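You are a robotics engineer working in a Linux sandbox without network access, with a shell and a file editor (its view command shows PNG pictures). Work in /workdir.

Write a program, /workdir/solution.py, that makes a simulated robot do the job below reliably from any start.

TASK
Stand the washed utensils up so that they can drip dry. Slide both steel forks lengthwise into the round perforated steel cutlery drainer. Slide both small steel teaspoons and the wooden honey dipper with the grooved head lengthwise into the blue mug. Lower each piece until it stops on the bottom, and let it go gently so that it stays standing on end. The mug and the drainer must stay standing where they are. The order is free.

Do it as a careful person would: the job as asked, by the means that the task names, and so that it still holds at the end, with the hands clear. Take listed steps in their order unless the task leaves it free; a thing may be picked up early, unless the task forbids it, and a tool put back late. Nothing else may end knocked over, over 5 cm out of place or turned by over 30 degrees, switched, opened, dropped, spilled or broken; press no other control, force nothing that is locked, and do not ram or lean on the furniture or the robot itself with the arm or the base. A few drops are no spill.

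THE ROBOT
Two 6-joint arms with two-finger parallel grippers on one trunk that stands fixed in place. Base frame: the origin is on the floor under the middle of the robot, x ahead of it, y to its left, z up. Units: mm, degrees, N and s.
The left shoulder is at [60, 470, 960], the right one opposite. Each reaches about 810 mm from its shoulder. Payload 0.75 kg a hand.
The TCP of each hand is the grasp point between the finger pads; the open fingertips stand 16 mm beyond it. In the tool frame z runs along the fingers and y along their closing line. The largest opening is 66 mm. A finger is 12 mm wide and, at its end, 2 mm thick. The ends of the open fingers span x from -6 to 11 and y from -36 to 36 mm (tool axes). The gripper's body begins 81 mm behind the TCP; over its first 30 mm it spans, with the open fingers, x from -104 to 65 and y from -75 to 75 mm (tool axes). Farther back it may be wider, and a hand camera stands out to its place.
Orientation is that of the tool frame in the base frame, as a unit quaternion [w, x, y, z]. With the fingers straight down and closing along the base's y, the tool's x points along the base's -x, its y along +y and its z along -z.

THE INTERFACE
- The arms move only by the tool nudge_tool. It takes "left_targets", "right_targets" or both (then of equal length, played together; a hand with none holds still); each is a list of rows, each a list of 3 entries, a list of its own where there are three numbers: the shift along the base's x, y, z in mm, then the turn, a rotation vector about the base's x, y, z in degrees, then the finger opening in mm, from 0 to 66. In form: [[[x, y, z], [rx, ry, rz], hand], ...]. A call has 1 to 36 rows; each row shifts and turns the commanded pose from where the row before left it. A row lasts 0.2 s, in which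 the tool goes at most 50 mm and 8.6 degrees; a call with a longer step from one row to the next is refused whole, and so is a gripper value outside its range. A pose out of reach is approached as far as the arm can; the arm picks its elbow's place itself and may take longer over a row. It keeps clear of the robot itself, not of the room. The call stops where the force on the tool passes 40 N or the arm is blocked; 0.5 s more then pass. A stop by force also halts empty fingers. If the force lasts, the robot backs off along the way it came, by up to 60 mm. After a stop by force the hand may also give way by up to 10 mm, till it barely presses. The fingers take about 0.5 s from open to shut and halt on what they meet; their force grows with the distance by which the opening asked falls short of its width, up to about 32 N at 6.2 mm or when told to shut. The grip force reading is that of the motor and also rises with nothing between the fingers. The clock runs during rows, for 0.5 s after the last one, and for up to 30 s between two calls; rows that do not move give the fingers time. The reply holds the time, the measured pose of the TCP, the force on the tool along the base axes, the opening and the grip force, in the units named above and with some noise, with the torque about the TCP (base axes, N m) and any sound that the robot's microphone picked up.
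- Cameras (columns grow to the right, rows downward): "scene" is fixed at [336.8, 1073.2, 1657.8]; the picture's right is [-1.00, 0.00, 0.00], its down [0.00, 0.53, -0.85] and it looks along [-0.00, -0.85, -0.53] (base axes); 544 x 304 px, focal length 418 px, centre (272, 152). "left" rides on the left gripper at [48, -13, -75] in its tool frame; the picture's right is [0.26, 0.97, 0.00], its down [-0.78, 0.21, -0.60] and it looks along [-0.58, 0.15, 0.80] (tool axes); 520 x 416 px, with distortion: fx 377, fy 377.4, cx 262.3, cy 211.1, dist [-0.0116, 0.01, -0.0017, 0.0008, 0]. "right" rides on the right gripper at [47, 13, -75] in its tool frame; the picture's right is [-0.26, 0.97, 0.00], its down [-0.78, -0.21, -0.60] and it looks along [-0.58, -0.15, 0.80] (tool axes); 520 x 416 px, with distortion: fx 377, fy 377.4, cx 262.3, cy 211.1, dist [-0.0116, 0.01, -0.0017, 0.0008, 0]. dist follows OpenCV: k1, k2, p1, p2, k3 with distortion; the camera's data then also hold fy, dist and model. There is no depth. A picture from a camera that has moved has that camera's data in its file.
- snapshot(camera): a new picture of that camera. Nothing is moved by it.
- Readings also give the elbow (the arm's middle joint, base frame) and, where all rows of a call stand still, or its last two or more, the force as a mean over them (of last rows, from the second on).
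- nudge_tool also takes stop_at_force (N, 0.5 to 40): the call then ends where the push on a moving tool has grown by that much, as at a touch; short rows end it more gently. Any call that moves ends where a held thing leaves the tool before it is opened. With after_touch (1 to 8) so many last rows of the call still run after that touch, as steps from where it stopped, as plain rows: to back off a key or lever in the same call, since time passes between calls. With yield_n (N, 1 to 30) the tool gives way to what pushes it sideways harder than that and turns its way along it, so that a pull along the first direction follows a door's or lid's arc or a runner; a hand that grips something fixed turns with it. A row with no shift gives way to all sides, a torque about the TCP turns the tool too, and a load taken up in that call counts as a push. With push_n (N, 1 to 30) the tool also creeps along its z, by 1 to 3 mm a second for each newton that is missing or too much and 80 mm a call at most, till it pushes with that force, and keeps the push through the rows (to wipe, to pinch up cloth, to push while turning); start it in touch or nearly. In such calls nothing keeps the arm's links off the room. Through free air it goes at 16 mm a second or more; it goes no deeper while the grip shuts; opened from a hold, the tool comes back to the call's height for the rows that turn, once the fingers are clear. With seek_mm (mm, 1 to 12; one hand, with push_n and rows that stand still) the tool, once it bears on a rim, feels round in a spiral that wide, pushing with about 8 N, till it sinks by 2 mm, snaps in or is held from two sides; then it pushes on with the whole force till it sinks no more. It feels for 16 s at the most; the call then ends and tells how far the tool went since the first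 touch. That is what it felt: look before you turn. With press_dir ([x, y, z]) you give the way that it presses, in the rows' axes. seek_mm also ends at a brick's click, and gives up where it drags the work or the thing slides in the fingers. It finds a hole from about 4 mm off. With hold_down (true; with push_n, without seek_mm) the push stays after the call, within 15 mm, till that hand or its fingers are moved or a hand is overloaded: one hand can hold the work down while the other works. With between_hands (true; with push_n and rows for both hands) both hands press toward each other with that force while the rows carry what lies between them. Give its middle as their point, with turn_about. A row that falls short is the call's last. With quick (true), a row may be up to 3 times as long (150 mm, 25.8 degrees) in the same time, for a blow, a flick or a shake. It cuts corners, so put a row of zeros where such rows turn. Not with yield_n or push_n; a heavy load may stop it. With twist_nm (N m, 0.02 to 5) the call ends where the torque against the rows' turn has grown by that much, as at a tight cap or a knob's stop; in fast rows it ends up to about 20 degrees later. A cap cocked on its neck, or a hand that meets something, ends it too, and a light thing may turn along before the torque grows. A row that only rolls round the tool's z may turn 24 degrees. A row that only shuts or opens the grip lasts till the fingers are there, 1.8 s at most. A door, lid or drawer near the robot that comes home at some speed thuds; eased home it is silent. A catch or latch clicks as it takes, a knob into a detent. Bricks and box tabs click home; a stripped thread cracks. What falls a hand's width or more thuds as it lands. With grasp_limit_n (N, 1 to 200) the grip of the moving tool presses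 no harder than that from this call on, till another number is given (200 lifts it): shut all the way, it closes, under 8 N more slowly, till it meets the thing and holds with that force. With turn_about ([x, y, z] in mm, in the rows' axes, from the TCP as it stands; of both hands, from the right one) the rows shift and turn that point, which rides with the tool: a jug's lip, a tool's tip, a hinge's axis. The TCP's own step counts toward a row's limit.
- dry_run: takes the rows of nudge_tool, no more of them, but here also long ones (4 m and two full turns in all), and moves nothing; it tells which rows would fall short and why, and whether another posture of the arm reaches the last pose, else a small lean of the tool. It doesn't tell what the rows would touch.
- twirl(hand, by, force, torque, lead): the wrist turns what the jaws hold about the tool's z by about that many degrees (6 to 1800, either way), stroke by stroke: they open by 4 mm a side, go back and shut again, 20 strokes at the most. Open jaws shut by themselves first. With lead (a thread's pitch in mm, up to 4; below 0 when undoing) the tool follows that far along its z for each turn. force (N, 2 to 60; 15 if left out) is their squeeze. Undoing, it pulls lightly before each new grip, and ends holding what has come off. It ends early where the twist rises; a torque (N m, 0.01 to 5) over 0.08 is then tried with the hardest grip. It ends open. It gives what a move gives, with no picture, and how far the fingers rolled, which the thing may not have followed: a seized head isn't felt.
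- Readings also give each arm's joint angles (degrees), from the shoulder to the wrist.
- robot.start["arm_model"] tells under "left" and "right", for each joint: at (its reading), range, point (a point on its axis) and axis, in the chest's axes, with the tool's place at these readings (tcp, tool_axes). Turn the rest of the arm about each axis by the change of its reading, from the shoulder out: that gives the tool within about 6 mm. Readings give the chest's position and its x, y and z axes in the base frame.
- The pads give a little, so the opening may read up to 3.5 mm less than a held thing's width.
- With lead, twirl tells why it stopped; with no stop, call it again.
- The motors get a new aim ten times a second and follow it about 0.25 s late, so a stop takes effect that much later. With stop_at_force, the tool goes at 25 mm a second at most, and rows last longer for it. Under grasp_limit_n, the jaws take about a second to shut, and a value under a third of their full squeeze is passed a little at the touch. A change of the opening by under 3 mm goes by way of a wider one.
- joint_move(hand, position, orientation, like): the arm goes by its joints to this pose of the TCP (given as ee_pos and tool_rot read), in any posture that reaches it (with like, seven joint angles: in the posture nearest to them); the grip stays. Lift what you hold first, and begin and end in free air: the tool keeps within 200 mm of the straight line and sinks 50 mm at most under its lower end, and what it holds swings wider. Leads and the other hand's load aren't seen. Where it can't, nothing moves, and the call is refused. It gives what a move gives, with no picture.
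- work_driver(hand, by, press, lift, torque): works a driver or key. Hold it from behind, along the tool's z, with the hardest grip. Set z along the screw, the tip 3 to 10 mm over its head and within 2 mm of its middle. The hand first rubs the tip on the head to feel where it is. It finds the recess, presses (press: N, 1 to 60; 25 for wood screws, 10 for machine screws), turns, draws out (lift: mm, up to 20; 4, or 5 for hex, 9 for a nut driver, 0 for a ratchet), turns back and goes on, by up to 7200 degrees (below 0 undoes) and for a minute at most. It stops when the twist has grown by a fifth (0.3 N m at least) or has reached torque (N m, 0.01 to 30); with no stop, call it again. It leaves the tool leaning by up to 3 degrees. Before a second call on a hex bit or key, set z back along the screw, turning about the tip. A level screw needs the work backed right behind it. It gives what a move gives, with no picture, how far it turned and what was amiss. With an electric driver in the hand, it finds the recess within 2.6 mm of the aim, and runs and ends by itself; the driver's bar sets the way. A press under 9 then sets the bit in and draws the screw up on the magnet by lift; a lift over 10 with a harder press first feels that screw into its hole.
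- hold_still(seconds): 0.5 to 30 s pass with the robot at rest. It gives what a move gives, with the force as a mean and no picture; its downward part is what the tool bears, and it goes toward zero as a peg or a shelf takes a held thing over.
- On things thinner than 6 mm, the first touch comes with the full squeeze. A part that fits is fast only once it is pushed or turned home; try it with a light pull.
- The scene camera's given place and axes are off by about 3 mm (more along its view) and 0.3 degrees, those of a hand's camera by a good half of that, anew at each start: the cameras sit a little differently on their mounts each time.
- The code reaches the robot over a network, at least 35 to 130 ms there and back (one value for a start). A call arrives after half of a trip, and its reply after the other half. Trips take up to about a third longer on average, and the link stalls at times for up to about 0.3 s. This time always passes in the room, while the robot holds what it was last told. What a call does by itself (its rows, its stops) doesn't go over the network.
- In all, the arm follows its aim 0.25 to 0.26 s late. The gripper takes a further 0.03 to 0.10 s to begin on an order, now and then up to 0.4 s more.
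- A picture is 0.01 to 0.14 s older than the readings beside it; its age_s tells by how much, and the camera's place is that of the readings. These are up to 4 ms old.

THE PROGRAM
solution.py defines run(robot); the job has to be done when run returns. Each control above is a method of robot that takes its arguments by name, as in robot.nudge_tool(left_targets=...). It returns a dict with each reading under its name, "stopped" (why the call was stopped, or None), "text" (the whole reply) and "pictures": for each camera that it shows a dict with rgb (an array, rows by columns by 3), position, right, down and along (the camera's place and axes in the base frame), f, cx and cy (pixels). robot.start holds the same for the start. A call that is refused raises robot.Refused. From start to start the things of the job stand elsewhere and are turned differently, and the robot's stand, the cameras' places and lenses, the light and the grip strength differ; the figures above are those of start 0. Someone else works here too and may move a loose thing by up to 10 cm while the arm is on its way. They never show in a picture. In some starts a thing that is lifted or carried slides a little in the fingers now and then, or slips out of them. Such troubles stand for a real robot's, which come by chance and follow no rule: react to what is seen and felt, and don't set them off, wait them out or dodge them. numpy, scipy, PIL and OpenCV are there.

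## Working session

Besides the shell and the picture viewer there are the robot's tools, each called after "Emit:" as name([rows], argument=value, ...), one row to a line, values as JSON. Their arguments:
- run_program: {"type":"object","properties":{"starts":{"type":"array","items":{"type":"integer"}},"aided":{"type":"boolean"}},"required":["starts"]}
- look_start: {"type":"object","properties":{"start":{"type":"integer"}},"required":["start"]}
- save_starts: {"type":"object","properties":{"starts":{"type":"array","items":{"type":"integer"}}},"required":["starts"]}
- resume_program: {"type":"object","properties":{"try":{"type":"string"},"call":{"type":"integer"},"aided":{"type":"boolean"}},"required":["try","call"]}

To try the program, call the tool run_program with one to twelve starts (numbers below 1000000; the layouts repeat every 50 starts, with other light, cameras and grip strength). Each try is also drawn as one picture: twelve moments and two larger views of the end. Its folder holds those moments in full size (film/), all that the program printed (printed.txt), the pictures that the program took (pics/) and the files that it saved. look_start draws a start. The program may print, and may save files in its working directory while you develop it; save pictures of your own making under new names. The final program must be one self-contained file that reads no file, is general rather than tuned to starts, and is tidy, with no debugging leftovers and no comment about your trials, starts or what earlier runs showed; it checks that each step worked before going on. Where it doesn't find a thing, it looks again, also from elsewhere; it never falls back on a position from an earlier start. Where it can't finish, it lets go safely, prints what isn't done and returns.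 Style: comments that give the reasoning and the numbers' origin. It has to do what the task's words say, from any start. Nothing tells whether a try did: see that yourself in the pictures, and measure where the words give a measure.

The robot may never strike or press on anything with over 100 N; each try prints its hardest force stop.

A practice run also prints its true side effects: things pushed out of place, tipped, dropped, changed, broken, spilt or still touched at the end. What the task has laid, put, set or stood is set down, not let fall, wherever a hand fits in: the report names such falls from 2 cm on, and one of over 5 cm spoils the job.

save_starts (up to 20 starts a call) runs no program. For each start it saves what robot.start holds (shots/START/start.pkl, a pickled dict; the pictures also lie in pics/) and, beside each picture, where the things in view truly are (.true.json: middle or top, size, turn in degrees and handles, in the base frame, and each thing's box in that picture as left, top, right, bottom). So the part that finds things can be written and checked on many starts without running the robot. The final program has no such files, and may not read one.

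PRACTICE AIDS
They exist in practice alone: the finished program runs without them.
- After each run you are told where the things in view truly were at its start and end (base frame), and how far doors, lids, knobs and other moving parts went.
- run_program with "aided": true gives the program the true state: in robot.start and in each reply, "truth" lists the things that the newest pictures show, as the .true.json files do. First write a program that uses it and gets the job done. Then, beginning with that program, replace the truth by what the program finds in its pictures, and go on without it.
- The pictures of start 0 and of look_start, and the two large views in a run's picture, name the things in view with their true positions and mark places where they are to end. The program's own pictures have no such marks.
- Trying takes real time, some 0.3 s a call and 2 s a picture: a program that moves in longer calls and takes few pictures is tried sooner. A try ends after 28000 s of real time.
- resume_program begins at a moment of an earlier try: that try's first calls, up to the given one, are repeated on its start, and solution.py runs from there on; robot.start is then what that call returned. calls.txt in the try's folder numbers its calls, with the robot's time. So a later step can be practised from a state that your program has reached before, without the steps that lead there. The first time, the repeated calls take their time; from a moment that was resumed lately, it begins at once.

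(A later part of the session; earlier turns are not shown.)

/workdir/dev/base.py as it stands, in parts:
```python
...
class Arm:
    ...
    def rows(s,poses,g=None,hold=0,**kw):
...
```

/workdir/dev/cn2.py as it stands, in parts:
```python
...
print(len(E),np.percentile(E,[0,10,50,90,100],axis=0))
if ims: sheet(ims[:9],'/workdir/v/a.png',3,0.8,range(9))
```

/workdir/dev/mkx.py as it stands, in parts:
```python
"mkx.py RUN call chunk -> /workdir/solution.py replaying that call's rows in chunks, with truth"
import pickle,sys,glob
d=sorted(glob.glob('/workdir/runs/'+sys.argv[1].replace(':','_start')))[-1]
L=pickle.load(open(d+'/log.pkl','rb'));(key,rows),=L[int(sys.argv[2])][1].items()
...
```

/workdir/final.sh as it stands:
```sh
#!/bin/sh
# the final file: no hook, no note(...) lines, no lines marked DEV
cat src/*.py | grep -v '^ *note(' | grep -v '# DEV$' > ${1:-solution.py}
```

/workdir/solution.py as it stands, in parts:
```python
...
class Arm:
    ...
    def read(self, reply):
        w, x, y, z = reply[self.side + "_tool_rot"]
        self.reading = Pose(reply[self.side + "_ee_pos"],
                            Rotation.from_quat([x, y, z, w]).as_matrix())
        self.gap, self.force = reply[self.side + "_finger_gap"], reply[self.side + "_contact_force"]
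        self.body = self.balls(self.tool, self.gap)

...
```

```bash
cd /workdir; cat src/20_views.py; ./final.sh /tmp/final.py; python3 -m pyflakes /tmp/final.py 2>&1 | head; awk 'length>100' /tmp/final.py | wc -l; wc /tmp/final.py
```

```text
# ---------------------------------------------------------------- pictures and self-calibration

# Corners of one finger in tool axes, y counted from its pad; traced in the hand pictures.
FINGER = np.array([[7.5, 0, 16], [-5, 0, 16], [7.5, 2, 16], [-5, 2, 16],
                   [29, 1, -50], [-28, 1, -50], [29, 25, -50], [-28, 25, -50]], float)
BLURS = (4.0, 2.0, 0.7)  # px; outlines are fitted from coarse to fine


class View:
    """One hand-camera picture, undistorted, with the arm readings that go with it."""

    def __init__(self, picture, arm):
        self.arm, self.joints = arm, arm.model.joints(arm.reading)
        given = Pose(picture["position"], np.column_stack(
            [picture["right"], picture["down"], picture["along"]]))
        self.mount = arm.reading.inverse() @ given
        self.focal = np.array([picture["f"], picture.get("fy", picture["f"])])
        self.centre = np.array([picture["cx"], picture["cy"]])
        lens = np.array([[self.focal[0], 0, self.centre[0]],
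                         [0, self.focal[1], self.centre[1]], [0, 0, 1]])
        self.rgb = cv2.undistort(np.ascontiguousarray(picture["rgb"], np.uint8), lens,
                                 np.array(picture.get("dist", np.zeros(5)), float))
        self.gap = arm.gap

    def tool(self, errors=None):
        errors = self.arm.errors if errors is None else errors
        return self.arm.model.pose(self.joints + errors[:6])

    def eye(self, errors=None):
        """The camera in the tool frame."""
        errors = self.arm.errors if errors is None else errors
        return self.mount @ Pose(errors[6:9], from_rotvec(errors[9:]))

    def camera(self, errors=None):
        return self.tool(errors) @ self.eye(errors)

    def pixels(self, points, camera=None):
        seen = (camera or self.camera()).into(points)
        return seen[..., :2] / np.maximum(seen[..., 2:], 1.0) * self.focal + self.centre

    def rays(self, pixels):
        return np.column_stack([(pixels - self.centre) / self.focal, np.ones(len(pixels))])

    @cached_property
    def free(self):
        """0 on the fingers and at the picture's border, else 1."""
        mask = np.zeros(self.rgb.shape[:2], np.uint8)
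        mask[1:-1, 1:-1] = 1
        for side in (-1, 1):
            corners = (FINGER + [0, self.gap / 2, 0]) * [1, side, 1]
            cv2.fillConvexPoly(mask, cv2.convexHull(np.int32(self.pixels(corners, self.eye()))), 0)
        return np.float32(cv2.erode(mask, np.ones((9, 9), np.uint8)))

    def sample(self, image, pixels):
        """The image's values at a 2-d array of pixels; 0 outside the picture."""
        return cv2.remap(image, np.float32(pixels), None, cv2.INTER_LINEAR)

    @cached_property
    def logs(self):
        """Log brightness per colour; the 5 keeps the grain of dark places from being blown up."""
        return np.log(cv2.GaussianBlur(np.float32(self.rgb), (0, 0), 0.7) + 5)

    @cached_property
    def warmth(self):
        """log(red / blue): shadows leave it alone, and a colour cast only adds a constant."""
        return cv2.GaussianBlur(self.logs[..., 0] - self.logs[..., 2], (0, 0), 0.8)

    @cached_property
    def edges(self):
        """Per blur width: edge direction as (cos 2a, sin 2a) times a strength that saturates
        near 1, so faint outlines count like glints and clutter averages out; then `free`."""
        along = cross = power = 0.0
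        for channel in (self.logs.mean(axis=2), 3 * self.warmth):
            dx, dy = (cv2.Scharr(channel, -1, *order) / 32 for order in ((1, 0), (0, 1)))
            along, cross = along + dx * dx - dy * dy, cross + 2 * dx * dy
            power = power + dx * dx + dy * dy
        # Slopes under 2.5 % a pixel are the camera's grain or the wood's.
        scale = self.free / (2 * cv2.GaussianBlur(power, (0, 0), 2.0) + 0.025 ** 2)
        return {blur: np.dstack([cv2.GaussianBlur(along * scale, (0, 0), blur),
                                 cv2.GaussianBlur(cross * scale, (0, 0), blur), self.free])
                for blur in BLURS}

    @cached_property
    def features(self):
        """Rays and RootSIFT descriptors; the low threshold picks up the wood's grain."""
        grey = cv2.cvtColor(self.rgb, cv2.COLOR_RGB2GRAY)
        mask = cv2.erode(np.uint8(self.free), np.ones((13, 13), np.uint8))
        points, marks = cv2.SIFT_create(1200, contrastThreshold=0.012).detectAndCompute(grey, mask)
        if len(points) < 2:
            return np.zeros((0, 3)), np.zeros((0, 128))
        return (self.rays(np.array([point.pt for point in points])),
                np.sqrt(marks / marks.sum(axis=1, keepdims=True)))

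    def grain(self, cells):
        """The wood's fine pattern at a grid of points 1 mm apart; 0 where no wood shows."""
        pixels = self.pixels(cells)
        tint = cv2.GaussianBlur(self.sample(self.warmth, pixels), (0, 0), 1.5) - self.arm.wood
        wood = (self.sample(self.free, pixels) > 0.99) & (np.abs(tint) < 0.06)  # half of STEEL
        wood = cv2.erode(np.float32(wood), np.ones((7, 7), np.uint8))
        light = self.sample(self.logs.mean(axis=2), pixels)
        fine, coarse = (cv2.GaussianBlur(light * wood, (0, 0), blur)
                        / (cv2.GaussianBlur(wood, (0, 0), blur) + 1e-6) for blur in (1, 4))
        # The streaks differ by about 2 % in brightness; a shadow's edge is to count no more.
        return np.tanh((fine - coarse) / 0.02) * wood

    def without(self, outline):
        """A copy in which the edges on and within a closed 3-d outline are wiped out."""
        keep, pixels = np.ones_like(self.free), [np.int32(self.pixels(outline))]
        cv2.fillPoly(keep, pixels, 0)
        cv2.polylines(keep, pixels, True, 0, 8)
        view = copy.copy(self)
        view.edges = {blur: field * np.dstack([keep, keep, self.free])
                      for blur, field in self.edges.items()}
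        return view

    def against(self, other, motion):
        """A copy with only the edges that another picture from the same place lacks. Its camera
        is moved by `motion`, which brings the thing that has moved to a common place."""
        view = copy.copy(self)
        view.edges = {blur: field - other.edges[blur] * np.float32([1, 1, 0])
                      for blur, field in self.edges.items()}
        view.mount = self.tool().inverse() @ motion @ self.tool() @ self.mount
        return view


def robust_fit(misfit, start, spread, scales):
    """Gauss-Newton fit with Gaussian priors and a Cauchy loss that narrows step by step.

    misfit(x) gives the residuals and their weights."""
    x = np.array(start, float)
    for scale in scales:
        residual, weight = misfit(x)
        weight = weight / np.sqrt(scale ** 2 + residual ** 2)
        slope = np.column_stack([(misfit(x + 1e-3 * step)[0] - residual) * 1e3 * weight
                                 for step in np.eye(len(x))])
        x -= np.linalg.solve(slope.T @ slope + np.diag(spread ** -2.0),
                             slope.T @ (residual * weight) + x * spread ** -2.0)
    return x


class Calibration:
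    """Finds by how much the hands truly lie off their readings.

    The error behaves like a fixed offset of each joint plus a slightly shifted camera mount.
    Those twelve numbers per arm are first chosen so that rays to the same feature in different
    pictures meet. That leaves each arm up to 20 mm off as a whole. The wood's grain then takes
    this out: seen from anywhere, by either arm, it has to fall on the same place of the worktop."""

    # Expected sizes: six joints (degrees), the mount's shift (mm) and its turn (degrees).
    SPREAD = np.array([1.0, 0.5, 0.7, 4, 4, 4, 2, 2, 2.5, 0.2, 0.2, 0.2])
    PATCH = 50  # mm; spans some ten streaks of grain

    def __init__(self, arms, views):
        self.arms, self.views = arms, views
        self.pairs = list(itertools.combinations(range(len(views)), 2))

    def feature_matches(self):
        """Yields two views' numbers, a ray in each, and a weight."""
        for one, two in self.pairs:
            (rays, marks), (other_rays, other_marks) = (self.views[k].features for k in (one, two))
            camera, other = (self.views[k].camera() for k in (one, two))
            # SIFT copes with views up to 45 degrees apart, and rays need some baseline to meet.
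            if (min(len(rays), len(other_rays)) < 10 or camera.axes[:, 2] @ other.axes[:, 2] < 0.7
                    or np.linalg.norm(camera.at - other.at) < 25):
                continue
            likeness = marks @ other_marks.T
            best = likeness.argmax(axis=1)
            second, first = np.partition(likeness, -2, axis=1)[:, -2:].T
            good = np.flatnonzero((1 - first < 0.6 * (1 - second))  # Lowe's ratio test, squared
                                  & (likeness.argmax(axis=0)[best] == np.arange(len(best))))
            # Matches of one pair share its reading noise, so a pair counts as 15 at most.
            for k in good if len(good) >= 10 else ():
                yield one, two, rays[k], other_rays[best[k]], min(1, (15 / len(good)) ** 0.5)

    def grain_matches(self, reach):
        """Likewise for patches of grain, sought so many mm around. The weight is a matrix, since
        a patch tells its place far better across the streaks than along them."""
        x, y = np.mgrid[REACH[0][0]:REACH[1][0], REACH[0][1]:REACH[1][1]]
        cells, size = np.dstack([x, y, np.full_like(x, COUNTER)]), self.PATCH
        grains = [view.grain(cells) for view in self.views]
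        corners = list(itertools.product(*(range(reach, n - size - reach, 30) for n in x.shape)))
        shown = [{(i, j) for i, j in corners if np.mean(grain[i:i + size, j:j + size] != 0) > 0.5}
                 for grain in grains]
        for one, two in self.pairs:
            for i, j in sorted(shown[one] & shown[two]):
                fits = cv2.matchTemplate(
                    grains[two][i - reach:i + size + reach, j - reach:j + size + reach],
                    grains[one][i:i + size, j:j + size], cv2.TM_CCORR_NORMED)
                if fits.max() < 0.4:
                    continue
                # The middle and the spread of the peak's top give the shift and how sure it is.
                top = np.maximum(fits - 0.8 * fits.max(), 0)
                shifts, shares = np.argwhere(top) - reach, top[top > 0]
                spread = np.cov(shifts.T, aweights=shares, ddof=0) + 0.2 * np.eye(2)
                middle = cells[i + size // 2, j + size // 2]
                places = middle, middle + np.append(np.average(shifts, 0, shares), 0)
                yield (one, two, *(self.views[k].camera().into(place)
                                   for k, place in zip((one, two), places)),
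                       0.5 * np.linalg.inv(np.linalg.cholesky(spread)))

    def fit(self, features, grain, scales):
        """Sets the arms' errors by those matches; gives how many grain matches then agree."""
        tables = [[np.array(column) for column in zip(*matches)] for matches in (features, grain)]

        def misfit(x):
            errors = dict(zip(self.arms, x.reshape(-1, 12)))
            cameras = [view.camera(errors[view.arm]) for view in self.views]
            at, axes = np.array([c.at for c in cameras]), np.array([c.axes for c in cameras])
            one, two, rays, other_rays, weight = tables[0]
            a, b = times(axes[one], rays), times(axes[two], other_rays)
            across_a, across_b = np.cross(at[one] - at[two], a), np.cross(at[one] - at[two], b)
            pixels = (self.views[0].focal[0] * (across_a * b).sum(1)  # Sampson's distance
                      / np.sqrt((across_a ** 2 + across_b ** 2).sum(1)))
            if not grain:
                return pixels, weight
            one, two, rays, other_rays, weights = tables[1]
            a, b = times(axes[one], rays), times(axes[two], other_rays)
            apart = (at[one] + a * (COUNTER - at[one, 2:]) / a[:, 2:]
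                     - at[two] - b * (COUNTER - at[two, 2:]) / b[:, 2:])
            return (np.append(pixels, times(weights, apart[:, :2])),
                    np.append(weight, np.ones(2 * len(grain))))

        x = robust_fit(misfit, np.concatenate([arm.errors for arm in self.arms]),
                       np.tile(self.SPREAD, len(self.arms)), scales)
        for arm, errors in zip(self.arms, x.reshape(-1, 12)):
            arm.errors = errors
        return int((np.abs(misfit(x)[0][len(features):]).reshape(-1, 2).max(axis=1) < 1).sum())

    def solve(self):
        """Fits from coarse to fine, and gives how many grain matches agree in the end."""
        features, agreeing = list(self.feature_matches()), 0
        if features:
            self.fit(features, [], (30, 20, 12, 8, 5, 3, 2, 1.5, 1, 0.7))
            for reach, scales in ((24, (10, 6, 4, 2, 1, 0.7)), (12, (1, 0.7, 0.7))):
                agreeing = self.fit(features, list(self.grain_matches(reach)), scales)
        return agreeing
python3.13: No module named pyflakes
0
 1734 11434 90738 /tmp/final.py
```

```bash
cd /workdir; cp -r src /tmp/src_030; ./final.sh; cat > dev/unused.py <<'E'
import ast,collections,re
s=open('/workdir/solution.py').read();t=ast.parse(s)
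words=collections.Counter(re.findall(r'\w+',re.sub(r'#.*','',s)))
for n in ast.walk(t):
    if isinstance(n,(ast.FunctionDef,ast.ClassDef)) and words[n.name]<2: print('def',n.name)
    if isinstance(n,ast.alias) and words[(n.asname or n.name)]<2: print('import',n.name)
    if isinstance(n,ast.Attribute) and isinstance(n.ctx,ast.Store) and words[n.attr]<2: print('attr',n.attr)
    if isinstance(n,(ast.FunctionDef,ast.Module)):
        st={x.id for x in ast.walk(n) if isinstance(x,ast.Name) and isinstance(x.ctx,ast.Store)}|({a.arg for a in n.args.args} if isinstance(n,ast.FunctionDef) else set())
        ld={x.id for x in ast.walk(n) if isinstance(x,ast.Name) and isinstance(x.ctx,ast.Load)}
        if st-ld-{'_','self'}: print(getattr(n,'name','module'),st-ld-{'_','self'})
E
python3 dev/unused.py; grep -n -i -E 'note|DEV|truth|open\(|trial|run [0-9]|start [0-9]' solution.py; python3 -c "import solution"
```

```text
module {'SEEN', 'UPPER_ARM', 'FITTINGS', 'RACK_TOP', 'FRICTION', 'UNSEEN', 'WIDE', 'FOREARM', 'ATTEMPTS', 'PATCH', 'CELL', 'HAND', 'SPREAD', 'SHUT'}
def __matmul__
```

Emit:
run_program(starts=[200,106,111,113,114,116,117,118])

```text
start 200: the program ran to its end; ended at 892 s after 470 calls; force stops 0; side effects: none; picture: runs/031_start200/film.png
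truly, at the start (base frame, mm): fork middle [345.0, -230.0, 911.0], turned -90.0 degrees; fork middle [402.0, -210.0, 911.0], turned 83.0 degrees; teaspoon middle [312.0, 252.0, 907.0], turned 90.0 degrees; small spoon middle [409.0, 284.0, 902.0], turned 0.0 degrees; honey dipper middle [469.0, -178.0, 909.0], turned 0.0 degrees; mug middle [336.0, 3.0, 947.0], turned -85.0 degrees; black plate middle [519.0, 71.0, 1168.0], turned -80.0 degrees; drinking glass middle [555.0, -3.0, 1034.0], turned -89.0 degrees; drinking glass middle [591.0, 163.0, 1034.0], turned -10.0 degrees; cutlery drainer middle [610.0, -129.0, 967.0], turned -72.0 degrees; deep bowl middle [620.0, 88.0, 1158.0], turned -77.0 degrees; drinking glass middle [623.0, 9.0, 1034.0], turned -69.0 degrees; dish cloth middle [617.0, -264.0, 910.0], its own corners [[516.0, -220.0, 903.0], [524.0, -318.0, 912.0], [714.0, -280.0, 919.0], [712.0, -234.0, 903.0]], 39% lying open; bamboo dish rack middle [651.0, 94.0, 1021.0], turned -80.0 degrees; flowered plate middle [667.0, 97.0, 1183.0], turned -77.0 degrees; nylon fork middle [700.0, -114.0, 998.0], turned -21.0 degrees
truly, at the end (base frame, mm): fork middle [597.0, -171.0, 1000.0], turned 71.0 degrees; fork middle [565.0, -126.0, 1001.0], turned -1.0 degrees; teaspoon middle [315.0, 2.0, 974.0], turned 65.0 degrees; mug top [334.0, 21.0, 907.0], turned -85.0 degrees; small spoon middle [337.0, -8.0, 975.0], turned 19.0 degrees; honey dipper middle [356.0, 41.0, 985.0], turned -87.0 degrees; black plate middle [519.0, 71.0, 1168.0], turned -80.0 degrees; drinking glass middle [591.0, 163.0, 1034.0], turned -10.0 degrees; mug middle [336.0, 3.0, 947.0], turned -85.0 degrees; deep bowl middle [620.0, 88.0, 1158.0], turned -77.0 degrees; dish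 cloth middle [617.0, -264.0, 910.0], its own corners [[516.0, -220.0, 903.0], [524.0, -318.0, 912.0], [714.0, -280.0, 919.0], [712.0, -234.0, 903.0]], 39% lying open; flowered plate middle [667.0, 97.0, 1183.0], turned -77.0 degrees
truly, parts that move: tap spout turns from -15 (shut) to 50 (open) degrees: 0 at the start, 0 to 0 on the way, 0 at the end; pan cupboard door turns from 0 (shut) to 92 (open) degrees: 0 at the start, 0 to 0 on the way, 0 at the end
Setback: the fork is no longer where it was seen.
A fork was set down in the drainer, but does not show plainly there.
A teaspoon was set down in the mug, but does not show plainly there.
All five pieces were stood up.

start 106: the program ran to its end; ended at 773 s after 389 calls; force stops 0; side effects: none; picture: runs/031_start106/film.png
truly, at the start (base frame, mm): fork middle [289.0, -336.0, 911.0], turned -83.0 degrees; fork middle [355.0, -330.0, 911.0], turned -90.0 degrees; teaspoon middle [279.0, 157.0, 907.0], turned 88.0 degrees; small spoon middle [359.0, 184.0, 902.0], turned 0.0 degrees; honey dipper middle [419.0, -278.0, 909.0], turned 0.0 degrees; black plate middle [469.0, -29.0, 1168.0], turned -80.0 degrees; mug middle [347.0, -127.0, 947.0], turned 83.0 degrees; drinking glass middle [505.0, -103.0, 1034.0], turned -89.0 degrees; drinking glass middle [541.0, 63.0, 1034.0], turned -10.0 degrees; deep bowl middle [570.0, -12.0, 1158.0], turned -77.0 degrees; cutlery drainer middle [560.0, -229.0, 967.0], turned -72.0 degrees; drinking glass middle [573.0, -91.0, 1034.0], turned -69.0 degrees; bamboo dish rack middle [601.0, -6.0, 1021.0], turned -80.0 degrees; dish cloth middle [567.0, -364.0, 910.0], its own corners [[466.0, -320.0, 903.0], [474.0, -418.0, 912.0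], [664.0, -380.0, 919.0], [662.0, -334.0, 903.0]], 39% lying open; flowered plate middle [617.0, -3.0, 1183.0], turned -77.0 degrees; nylon fork middle [649.0, -214.0, 998.0], turned -21.0 degrees
truly, at the end (base frame, mm): fork middle [559.0, -274.0, 1000.0], turned 95.0 degrees; cutlery drainer top [560.0, -228.0, 903.0], turned -90.0 degrees; fork middle [549.0, -201.0, 994.0], turned -69.0 degrees; teaspoon middle [331.0, -145.0, 966.0], turned 35.0 degrees; small spoon middle [324.0, -159.0, 974.0], turned 7.0 degrees; honey dipper middle [359.0, -170.0, 985.0], turned -28.0 degrees; mug middle [347.0, -127.0, 947.0], turned 83.0 degrees; dish cloth middle [567.0, -364.0, 910.0], its own corners [[466.0, -320.0, 903.0], [474.0, -418.0, 912.0], [664.0, -380.0, 919.0], [662.0, -334.0, 903.0]], 39% lying open; cutlery drainer middle [560.0, -229.0, 967.0], turned -72.0 degrees; drinking glass middle [505.0, -103.0, 1034.0], turned -89.0 degrees; drinking glass middle [541.0, 63.0, 1034.0], turned -10.0 degrees; black plate middle [469.0, -29.0, 1168.0], turned -80.0 degrees; nylon fork middle [649.0, -214.0, 998.0], turned -21.0 degrees; drinking glass middle [573.0, -91.0, 1034.0], turned -69.0 degrees
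truly, parts that move: pan cupboard door turns from 0 (shut) to 92 (open) degrees: 0 at the start, 0 to 0 on the way, 0 at the end
All five pieces were stood up.

start 111: the program ran to its end; ended at 913 s after 530 calls; force stops 0; side effects: none; picture: runs/031_start111/film.png
truly, at the start (base frame, mm): fork middle [295.0, -230.0, 911.0], turned -90.0 degrees; fork middle [353.0, -206.0, 911.0], turned -95.0 degrees; teaspoon middle [289.0, 182.0, 907.0], turned -102.0 degrees; small spoon middle [359.0, 284.0, 902.0], turned 0.0 degrees; honey dipper middle [419.0, -178.0, 909.0], turned 0.0 degrees; mug middle [314.0, -27.0, 947.0], turned 34.0 degrees; black plate middle [469.0, 71.0, 1168.0], turned -80.0 degrees; drinking glass middle [505.0, -3.0, 1034.0], turned -89.0 degrees; cutlery drainer middle [507.0, -151.0, 967.0], turned -93.0 degrees; drinking glass middle [541.0, 163.0, 1034.0], turned -10.0 degrees; dish cloth middle [567.0, -264.0, 910.0], its own corners [[466.0, -220.0, 903.0], [474.0, -317.0, 912.0], [664.0, -280.0, 919.0], [662.0, -234.0, 903.0]], 39% lying open; deep bowl middle [570.0, 88.0, 1158.0], turned -77.0 degrees; drinking glass middle [573.0, 9.0, 1034.0], turned -69.0 degrees; bamboo dish rack middle [601.0, 94.0, 1021.0], turned -80.0 degrees; flowered plate middle [617.0, 97.0, 1183.0], turned -77.0 degrees; nylon fork middle [650.0, -114.0, 998.0], turned -21.0 degrees
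truly, at the end (base frame, mm): fork middle [470.0, -177.0, 1000.0], turned 47.0 degrees; cutlery drainer top [507.0, -150.0, 903.0], turned -111.0 degrees; fork middle [518.0, -194.0, 1000.0], turned 107.0 degrees; small spoon middle [304.0, -66.0, 975.0], turned 20.0 degrees; honey dipper middle [272.0, -48.0, 985.0], turned -29.0 degrees; black plate middle [469.0, 71.0, 1168.0], turned -80.0 degrees; drinking glass middle [541.0, 163.0, 1034.0], turned -10.0 degrees; deep bowl middle [570.0, 88.0, 1158.0], turned -77.0 degrees; cutlery drainer middle [507.0, -151.0, 967.0], turned -93.0 degrees; tap spout middle [649.0, -606.0, 1189.0], turned to 0.0 degrees (shut -15.0, open 50.0); dish cloth middle [567.0, -264.0, 910.0], its own corners [[466.0, -220.0, 903.0], [474.0, -317.0, 912.0], [664.0, -280.0, 919.0], [662.0, -234.0, 903.0]], 39% lying open; flowered plate middle [617.0, 97.0, 1183.0], turned -77.0 degrees; bamboo dish rack middle [601.0, 94.0, 1021.0], turned -80.0 degrees; drinking glass middle [505.0, -3.0, 1034.0], turned -89.0 degrees; mug middle [314.0, -27.0, 947.0], turned 34.0 degrees; white soup plate middle [516.0, -595.0, 845.0], turned -90.0 degrees
truly, parts that move: tap spout turns from -15 (shut) to 50 (open) degrees: 0 at the start, 0 to 0 on the way, 0 at the end
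Setback: the right arm was stopped: stopped in row 8 (right hand): the held thing left the tool; the commanded pose is now the measured one.
All five pieces were stood up.

start 113: the program ran to its end; ended at 801 s after 455 calls; force stops 0; side effects: none; picture: runs/031_start113/film.png
truly, at the start (base frame, mm): fork middle [345.0, -330.0, 911.0], turned -90.0 degrees; fork middle [401.0, -358.0, 912.0], turned 93.0 degrees; teaspoon middle [356.0, 29.0, 907.0], turned -9.0 degrees; small spoon middle [409.0, 184.0, 902.0], turned 0.0 degrees; honey dipper middle [469.0, -278.0, 909.0], turned 0.0 degrees; mug middle [361.0, -141.0, 947.0], turned -59.0 degrees; cutlery drainer middle [579.0, -241.0, 967.0], turned 102.0 degrees; drinking glass middle [555.0, -103.0, 1034.0], turned -89.0 degrees; dish cloth middle [617.0, -364.0, 910.0], its own corners [[516.0, -320.0, 903.0], [524.0, -418.0, 912.0], [714.0, -380.0, 919.0], [712.0, -334.0, 903.0]], 39% lying open; black plate middle [519.0, -29.0, 1168.0], turned -80.0 degrees; drinking glass middle [623.0, -91.0, 1034.0], turned -69.0 degrees; nylon fork middle [699.0, -214.0, 998.0], turned -21.0 degrees
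truly, at the end (base frame, mm): fork middle [568.0, -283.0, 999.0], turned 84.0 degrees; fork middle [537.0, -234.0, 999.0], turned 12.0 degrees; teaspoon middle [378.0, -124.0, 974.0], turned 176.0 degrees; small spoon middle [352.0, -154.0, 973.0], turned -4.0 degrees; honey dipper middle [332.0, -106.0, 984.0], turned -40.0 degrees; mug middle [361.0, -141.0, 947.0], turned -59.0 degrees; cutlery drainer middle [579.0, -241.0, 967.0], turned 102.0 degrees; dish cloth middle [617.0, -364.0, 910.0], its own corners [[516.0, -320.0, 903.0], [524.0, -418.0, 912.0], [714.0, -380.0, 919.0], [712.0, -334.0, 903.0]], 39% lying open; drinking glass middle [555.0, -103.0, 1034.0], turned -89.0 degrees; black plate middle [519.0, -29.0, 1168.0], turned -80.0 degrees; drinking glass middle [591.0, 63.0, 1034.0], turned -10.0 degrees
truly, parts that move: pan cupboard door turns from 0 (shut) to 92 (open) degrees: 0 at the start, 0 to 0 on the way, 0 at the end
A fork was set down in the drainer, but does not show plainly there.
All five pieces were stood up.

start 114: the program ran to its end; ended at 814 s after 459 calls; force stops 0; side effects: none; picture: runs/031_start114/film.png
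truly, at the start (base frame, mm): fork middle [345.0, -230.0, 911.0], turned -90.0 degrees; cutlery drainer top [582.0, -142.0, 903.0], turned -115.0 degrees; fork middle [424.0, -160.0, 911.0], turned -90.0 degrees; teaspoon middle [357.0, 231.0, 907.0], turned 91.0 degrees; mug top [339.0, 50.0, 907.0], turned -33.0 degrees; small spoon middle [409.0, 284.0, 902.0], turned 0.0 degrees; honey dipper middle [469.0, -178.0, 909.0], turned 0.0 degrees; mug middle [354.0, 40.0, 947.0], turned -33.0 degrees; black plate middle [519.0, 71.0, 1168.0], turned -80.0 degrees; drinking glass middle [555.0, -3.0, 1034.0], turned -89.0 degrees; drinking glass middle [591.0, 163.0, 1034.0], turned -10.0 degrees; deep bowl middle [620.0, 88.0, 1158.0], turned -77.0 degrees; drinking glass middle [623.0, 9.0, 1034.0], turned -69.0 degrees; cutlery drainer middle [582.0, -143.0, 967.0], turned -97.0 degrees; bamboo dish rack middle [651.0, 94.0, 1021.0], turned -80.0 degrees; flowered plate middle [667.0, 97.0, 1183.0], turned -77.0 degrees
truly, at the end (base frame, mm): fork middle [584.0, -188.0, 1000.0], turned 98.0 degrees; cutlery drainer top [582.0, -142.0, 903.0], turned -115.0 degrees; fork middle [548.0, -172.0, 1000.0], turned 48.0 degrees; teaspoon middle [341.0, 23.0, 974.0], turned 91.0 degrees; mug top [339.0, 50.0, 907.0], turned -32.0 degrees; small spoon middle [354.0, 38.0, 967.0], turned 44.0 degrees; honey dipper middle [311.0, 58.0, 985.0], turned -66.0 degrees; black plate middle [519.0, 71.0, 1168.0], turned -80.0 degrees; mug middle [354.0, 40.0, 947.0], turned -32.0 degrees; deep bowl middle [620.0, 88.0, 1158.0], turned -77.0 degrees; dish cloth middle [616.0, -264.0, 910.0], its own corners [[515.0, -223.0, 903.0], [525.0, -320.0, 913.0], [714.0, -279.0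, 919.0], [712.0, -234.0, 903.0]], 39% lying open; cutlery drainer middle [582.0, -143.0, 967.0], turned -97.0 degrees; flowered plate middle [667.0, 97.0, 1183.0], turned -77.0 degrees
truly, parts that move: tap spout turns from -15 (shut) to 50 (open) degrees: 0 at the start, 0 to 0 on the way, 0 at the end
A fork was set down in the drainer, but does not show plainly there.
All five pieces were stood up.

start 116: the program ran to its end; ended at 777 s after 412 calls; force stops 0; side effects: none; picture: runs/031_start116/film.png
truly, at the start (base frame, mm): fork middle [330.0, -284.0, 911.0], turned 76.0 degrees; fork middle [427.0, -286.0, 911.0], turned 89.0 degrees; teaspoon middle [367.0, 83.0, 907.0], turned -11.0 degrees; small spoon middle [409.0, 234.0, 902.0], turned 0.0 degrees; honey dipper middle [469.0, -228.0, 909.0], turned 0.0 degrees; mug middle [349.0, -96.0, 947.0], turned -93.0 degrees; black plate middle [519.0, 21.0, 1168.0], turned -80.0 degrees; drinking glass middle [555.0, -53.0, 1034.0], turned -89.0 degrees; drinking glass middle [591.0, 113.0, 1034.0], turned -10.0 degrees; deep bowl middle [620.0, 38.0, 1158.0], turned -77.0 degrees; drinking glass middle [623.0, -41.0, 1034.0], turned -69.0 degrees; cutlery drainer middle [558.0, -202.0, 967.0], turned 180.0 degrees; bamboo dish rack middle [651.0, 44.0, 1021.0], turned -80.0 degrees; flowered plate middle [667.0, 47.0, 1183.0], turned -77.0 degrees; drinking glass middle [692.0, -29.0, 1034.0], turned -51.0 degrees; grey-rimmed plate middle [695.0, 56.0, 1158.0], turned -78.0 degrees
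truly, at the end (base frame, mm): fork middle [513.0, -204.0, 1000.0], turned -1.0 degrees; fork middle [530.0, -230.0, 997.0], turned 33.0 degrees; teaspoon middle [374.0, -70.0, 974.0], turned -154.0 degrees; small spoon middle [344.0, -106.0, 973.0], turned -15.0 degrees; honey dipper middle [351.0, -49.0, 985.0], turned -76.0 degrees; cutlery drainer middle [558.0, -202.0, 967.0], turned 180.0 degrees; black plate middle [519.0, 21.0, 1168.0], turned -80.0 degrees; mug middle [349.0, -96.0, 947.0], turned -93.0 degrees; dish cloth middle [617.0, -314.0, 910.0], its own corners [[516.0, -270.0, 903.0], [524.0, -368.0, 912.0], [714.0, -330.0, 919.0], [712.0, -284.0, 903.0]], 39% lying open
truly, parts that move: pan cupboard door turns from 0 (shut) to 92 (open) degrees: 0 at the start, 0 to 0 on the way, 0 at the end
All five pieces were stood up.

start 117: the program ran to its end; ended at 934 s after 513 calls; force stops 0; side effects: none; picture: runs/031_start117/film.png
truly, at the start (base frame, mm): fork middle [345.0, -330.0, 911.0], turned -90.0 degrees; fork middle [399.0, -336.0, 911.0], turned -83.0 degrees; teaspoon middle [317.0, 122.0, 907.0], turned 84.0 degrees; small spoon middle [409.0, 184.0, 902.0], turned 0.0 degrees; honey dipper middle [469.0, -278.0, 909.0], turned 0.0 degrees; mug middle [374.0, -50.0, 947.0], turned -63.0 degrees; black plate middle [519.0, -29.0, 1168.0], turned -80.0 degrees; cutlery drainer middle [610.0, -229.0, 967.0], turned -72.0 degrees; dish cloth middle [617.0, -364.0, 910.0], its own corners [[516.0, -320.0, 903.0], [524.0, -417.0, 912.0], [714.0, -380.0, 919.0], [712.0, -334.0, 903.0]], 39% lying open; nylon fork middle [700.0, -214.0, 998.0], turned -21.0 degrees; deep bowl middle [620.0, -12.0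, 1158.0], turned -77.0 degrees; utensil pot middle [709.0, -188.0, 963.0], turned -90.0 degrees; deep nylon spoon middle [737.0, -198.0, 1021.0], turned -61.0 degrees; drinking glass middle [692.0, -78.0, 1034.0], turned -51.0 degrees; bamboo dish rack middle [651.0, -6.0, 1021.0], turned -80.0 degrees; flowered plate middle [667.0, -3.0, 1183.0], turned -77.0 degrees
truly, at the end (base frame, mm): fork middle [605.0, -273.0, 1000.0], turned 83.0 degrees; fork middle [570.0, -235.0, 998.0], turned 24.0 degrees; honey dipper middle [390.0, -16.0, 985.0], turned -91.0 degrees; drinking glass middle [555.0, -103.0, 1034.0], turned -89.0 degrees; dish cloth middle [617.0, -364.0, 910.0], its own corners [[516.0, -320.0, 903.0], [524.0, -417.0, 912.0], [714.0, -380.0, 919.0], [712.0, -334.0, 903.0]], 39% lying open; cutlery drainer middle [610.0, -229.0, 967.0], turned -72.0 degrees; black plate middle [519.0, -29.0, 1168.0], turned -80.0 degrees; mug middle [374.0, -50.0, 947.0], turned -63.0 degrees; drinking glass middle [591.0, 63.0, 1034.0], turned -10.0 degrees
truly, parts that move: pan cupboard door turns from 0 (shut) to 92 (open) degrees: 0 at the start, 0 to 0 on the way, 0 at the end
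Setback: the fork is no longer where it was seen.
Setback: the right arm was stopped: stopped in row 8 (right hand): the held thing left the tool; the commanded pose is now the measured one.
All five pieces were stood up.

start 118: the program ran to its end; ended at 791 s after 416 calls; force stops 0; side effects: none; picture: runs/031_start118/film.png
truly, at the start (base frame, mm): fork middle [345.0, -230.0, 911.0], turned -90.0 degrees; fork middle [408.0, -160.0, 911.0], turned -99.0 degrees; teaspoon middle [341.0, 166.0, 907.0], turned -82.0 degrees; small spoon middle [409.0, 284.0, 902.0], turned 0.0 degrees; honey dipper middle [469.0, -178.0, 909.0], turned 0.0 degrees; mug middle [388.0, 40.0, 947.0], turned 0.0 degrees; black plate middle [519.0, 71.0, 1168.0], turned -80.0 degrees; drinking glass middle [555.0, -3.0, 1034.0], turned -89.0 degrees; drinking glass middle [591.0, 163.0, 1034.0], turned -10.0 degrees; cutlery drainer middle [610.0, -129.0, 967.0], turned -72.0 degrees; deep bowl middle [620.0, 88.0, 1158.0], turned -77.0 degrees; drinking glass middle [623.0, 9.0, 1034.0], turned -69.0 degrees; dish cloth middle [617.0, -264.0, 910.0], its own corners [[516.0, -220.0, 903.0], [524.0, -318.0, 912.0], [714.0, -280.0, 919.0], [712.0, -234.0, 903.0]], 39% lying open; bamboo dish rack middle [651.0, 94.0, 1021.0], turned -80.0 degrees; nylon fork middle [700.0, -114.0, 998.0], turned -21.0 degrees; utensil pot middle [709.0, -88.0, 963.0], turned -90.0 degrees
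truly, at the end (base frame, mm): fork middle [606.0, -174.0, 1000.0], turned 83.0 degrees; fork middle [566.0, -140.0, 1000.0], turned 30.0 degrees; teaspoon middle [388.0, 61.0, 975.0], turned -150.0 degrees; mug top [370.0, 40.0, 907.0], turned 0.0 degrees; small spoon middle [369.0, 12.0, 973.0], turned 4.0 degrees; honey dipper middle [342.0, 47.0, 985.0], turned -64.0 degrees; black plate middle [519.0, 71.0, 1168.0], turned -80.0 degrees; drinking glass middle [591.0, 163.0, 1034.0], turned -10.0 degrees; mug middle [388.0, 40.0, 947.0], turned 0.0 degrees; deep bowl middle [620.0, 88.0, 1158.0], turned -77.0 degrees; dish cloth middle [617.0, -264.0, 910.0], its own corners [[516.0, -220.0, 903.0], [524.0, -318.0, 912.0], [714.0, -280.0, 919.0], [712.0, -234.0, 903.0]], 39% lying open; tap spout middle [699.0, -606.0, 1189.0], turned to 0.0 degrees (shut -15.0, open 50.0)
truly, parts that move: tap spout turns from -15 (shut) to 50 (open) degrees: 0 at the start, 0 to 0 on the way, 0 at the end
A fork was set down in the drainer, but does not show plainly there.
All five pieces were stood up.
```

```bash
cd /workdir; ls runs/031_start111/pics | grep png | tail -4; cat > dev/lp.py <<'E'
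"last n pictures of runs: lp.py n scale RUN.."
import sys,glob,cv2,numpy as np
n=int(sys.argv[1]);rows=[]
for r in sys.argv[3:]:
    F=sorted(glob.glob('/workdir/runs/'+r.replace(':','_start')+'/pics/*.png'))[-n:]
    I=[cv2.resize(cv2.imread(f),None,fx=float(sys.argv[2]),fy=float(sys.argv[2]),interpolation=cv2.INTER_AREA) for f in F]
    for i,f in zip(I,F): cv2.putText(i,r+' '+f.split('/')[-1],(4,14),0,.45,(0,255,255))
    rows.append(np.hstack(I))
cv2.imwrite('/workdir/v/a.png',np.vstack(rows))
E
python3 dev/lp.py 3 0.9 031:111 031:117 && echo ok
```

```text
551_left.png
574_right.png
576_right.png
578_right.png
ok
```

View /workdir/v/a.png

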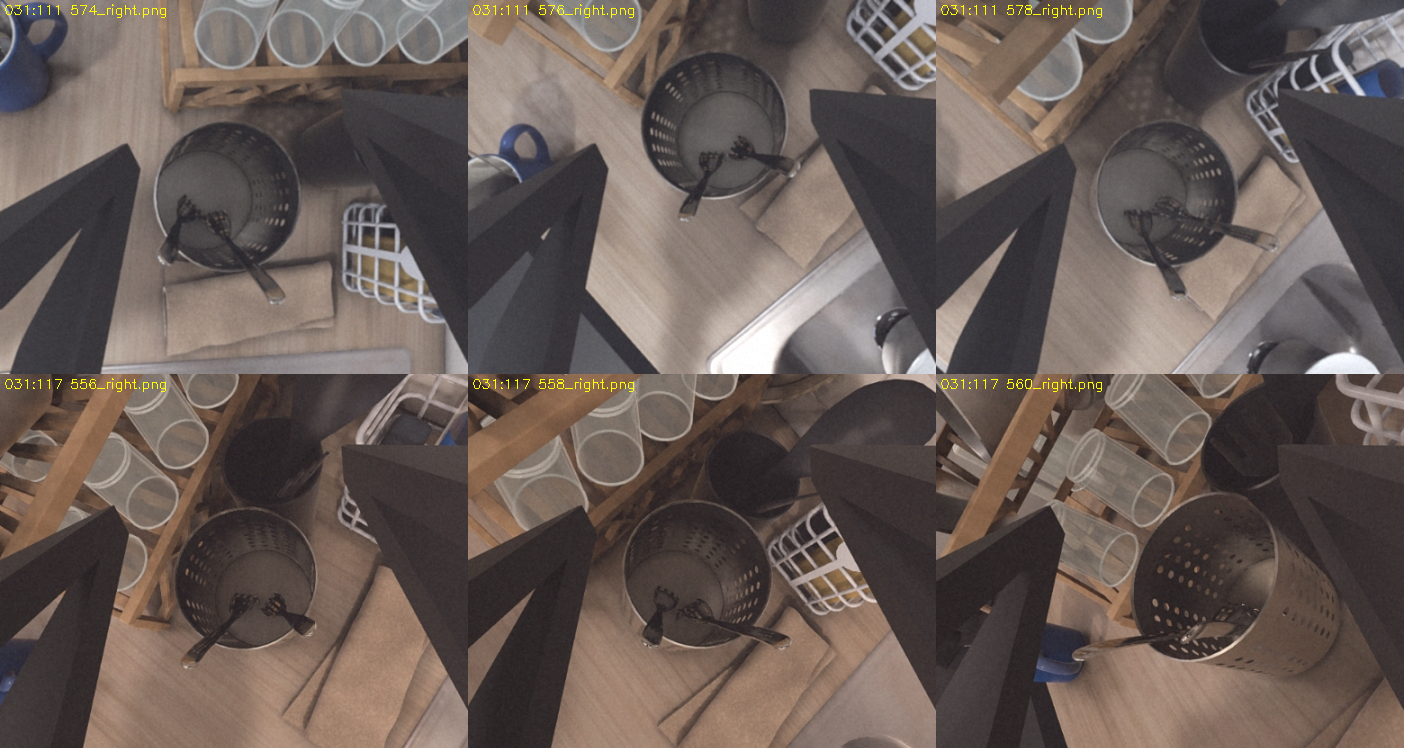

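```bash
cd /workdir; for r in 111 117; do ls runs/031_start$r/pics | grep png | tail -18 | tr '\n' ' '; echo; done; python3 - <<'E'
import glob,cv2,numpy as np
rows=[]
for r in (111,117):
    F=sorted(glob.glob(f'/workdir/runs/031_start{r}/pics/*.png'))[-12:-9]
    I=[cv2.resize(cv2.imread(f),(400,320),interpolation=cv2.INTER_AREA) for f in F]
    for i,f in zip(I,F): cv2.putText(i,f'{r} '+f.split('/')[-1],(4,14),0,.45,(0,255,255))
    e=cv2.imread(sorted(glob.glob(f'/workdir/runs/031_start{r}/film/*.png'))[-1]);h,w=e.shape[:2];print(e.shape)
    I.append(cv2.resize(e[int(.25*h):int(.75*h),int(.42*w):int(.79*w)],(400,320),interpolation=cv2.INTER_CUBIC))
    rows.append(np.hstack(I))
cv2.imwrite('/workdir/v/a.png',np.vstack(rows))
E
```

```text
438_left.png 440_left.png 442_left.png 444_left.png 469_right.png 471_right.png 473_right.png 476_right.png 478_right.png 514_right.png 516_right.png 545_left.png 547_left.png 549_left.png 551_left.png 574_right.png 576_right.png 578_right.png 
452_left.png 455_left.png 457_left.png 482_right.png 484_right.png 486_right.png 489_right.png 491_right.png 494_right.png 496_right.png 498_right.png 526_left.png 528_left.png 530_left.png 532_left.png 556_right.png 558_right.png 560_right.png 
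(400, 640, 3)
(400, 640, 3)
```

```bash
cd /workdir; python3 - <<'E'
import glob,cv2,numpy as np
rows=[]
for r,ids in ((111,(469,471,473)),(117,(482,484,486))):
    F=[f'/workdir/runs/031_start{r}/pics/{i}_right.png' for i in ids]
    I=[cv2.resize(cv2.imread(f),(400,320),interpolation=cv2.INTER_AREA) for f in F]
    for i,f in zip(I,F): cv2.putText(i,f'{r} '+f.split('/')[-1],(4,14),0,.45,(0,255,255))
    e=cv2.imread(sorted(glob.glob(f'/workdir/runs/031_start{r}/film/*.png'))[-1]);h,w=e.shape[:2]
    I.append(cv2.resize(e[int(.33*h):int(.8*h),int(.42*w):int(.79*w)],(400,320),interpolation=cv2.INTER_CUBIC))
    rows.append(np.hstack(I))
cv2.imwrite('/workdir/v/a.png',np.vstack(rows))
E
```

```text
(no output)
```

View /workdir/v/a.png

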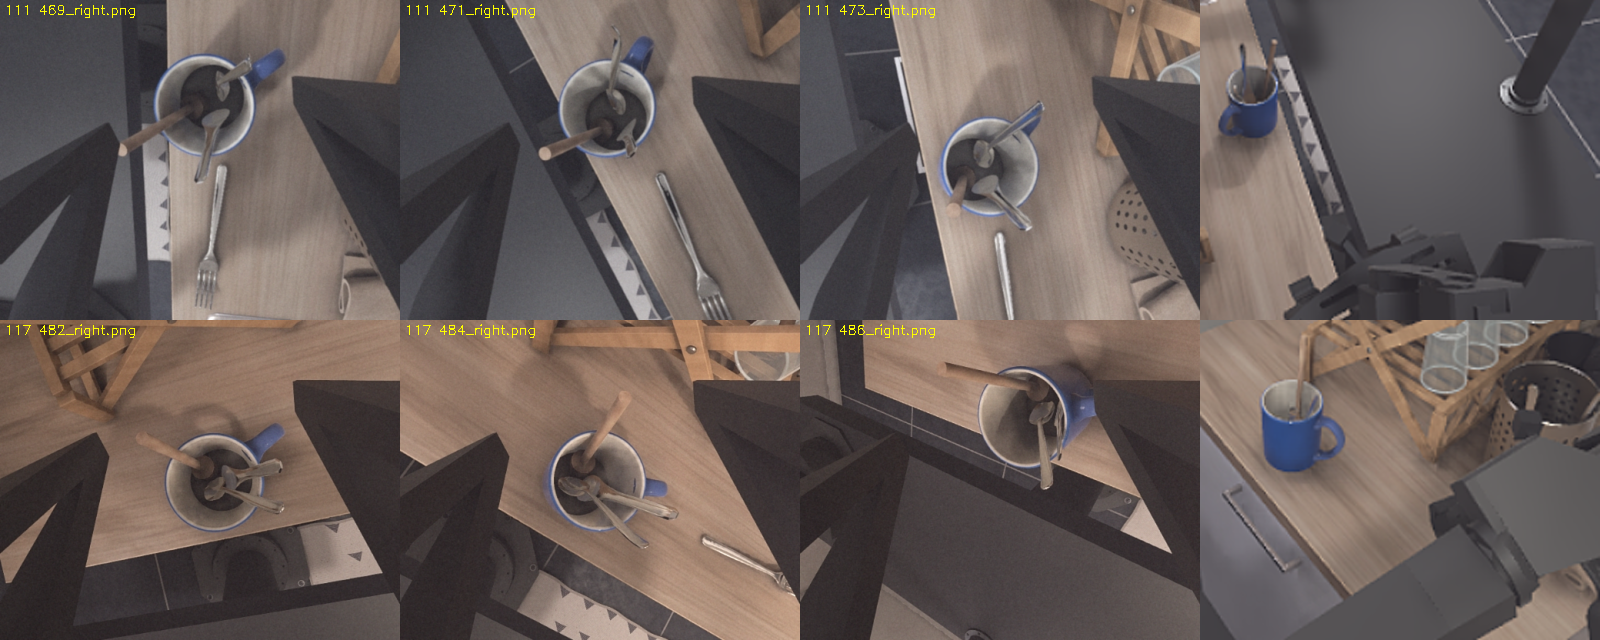

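```bash
cd /workdir; md5sum solution.py
```

```text
84214ac5c3d1c48e2ee2cf1eb300b3a0  solution.py
```

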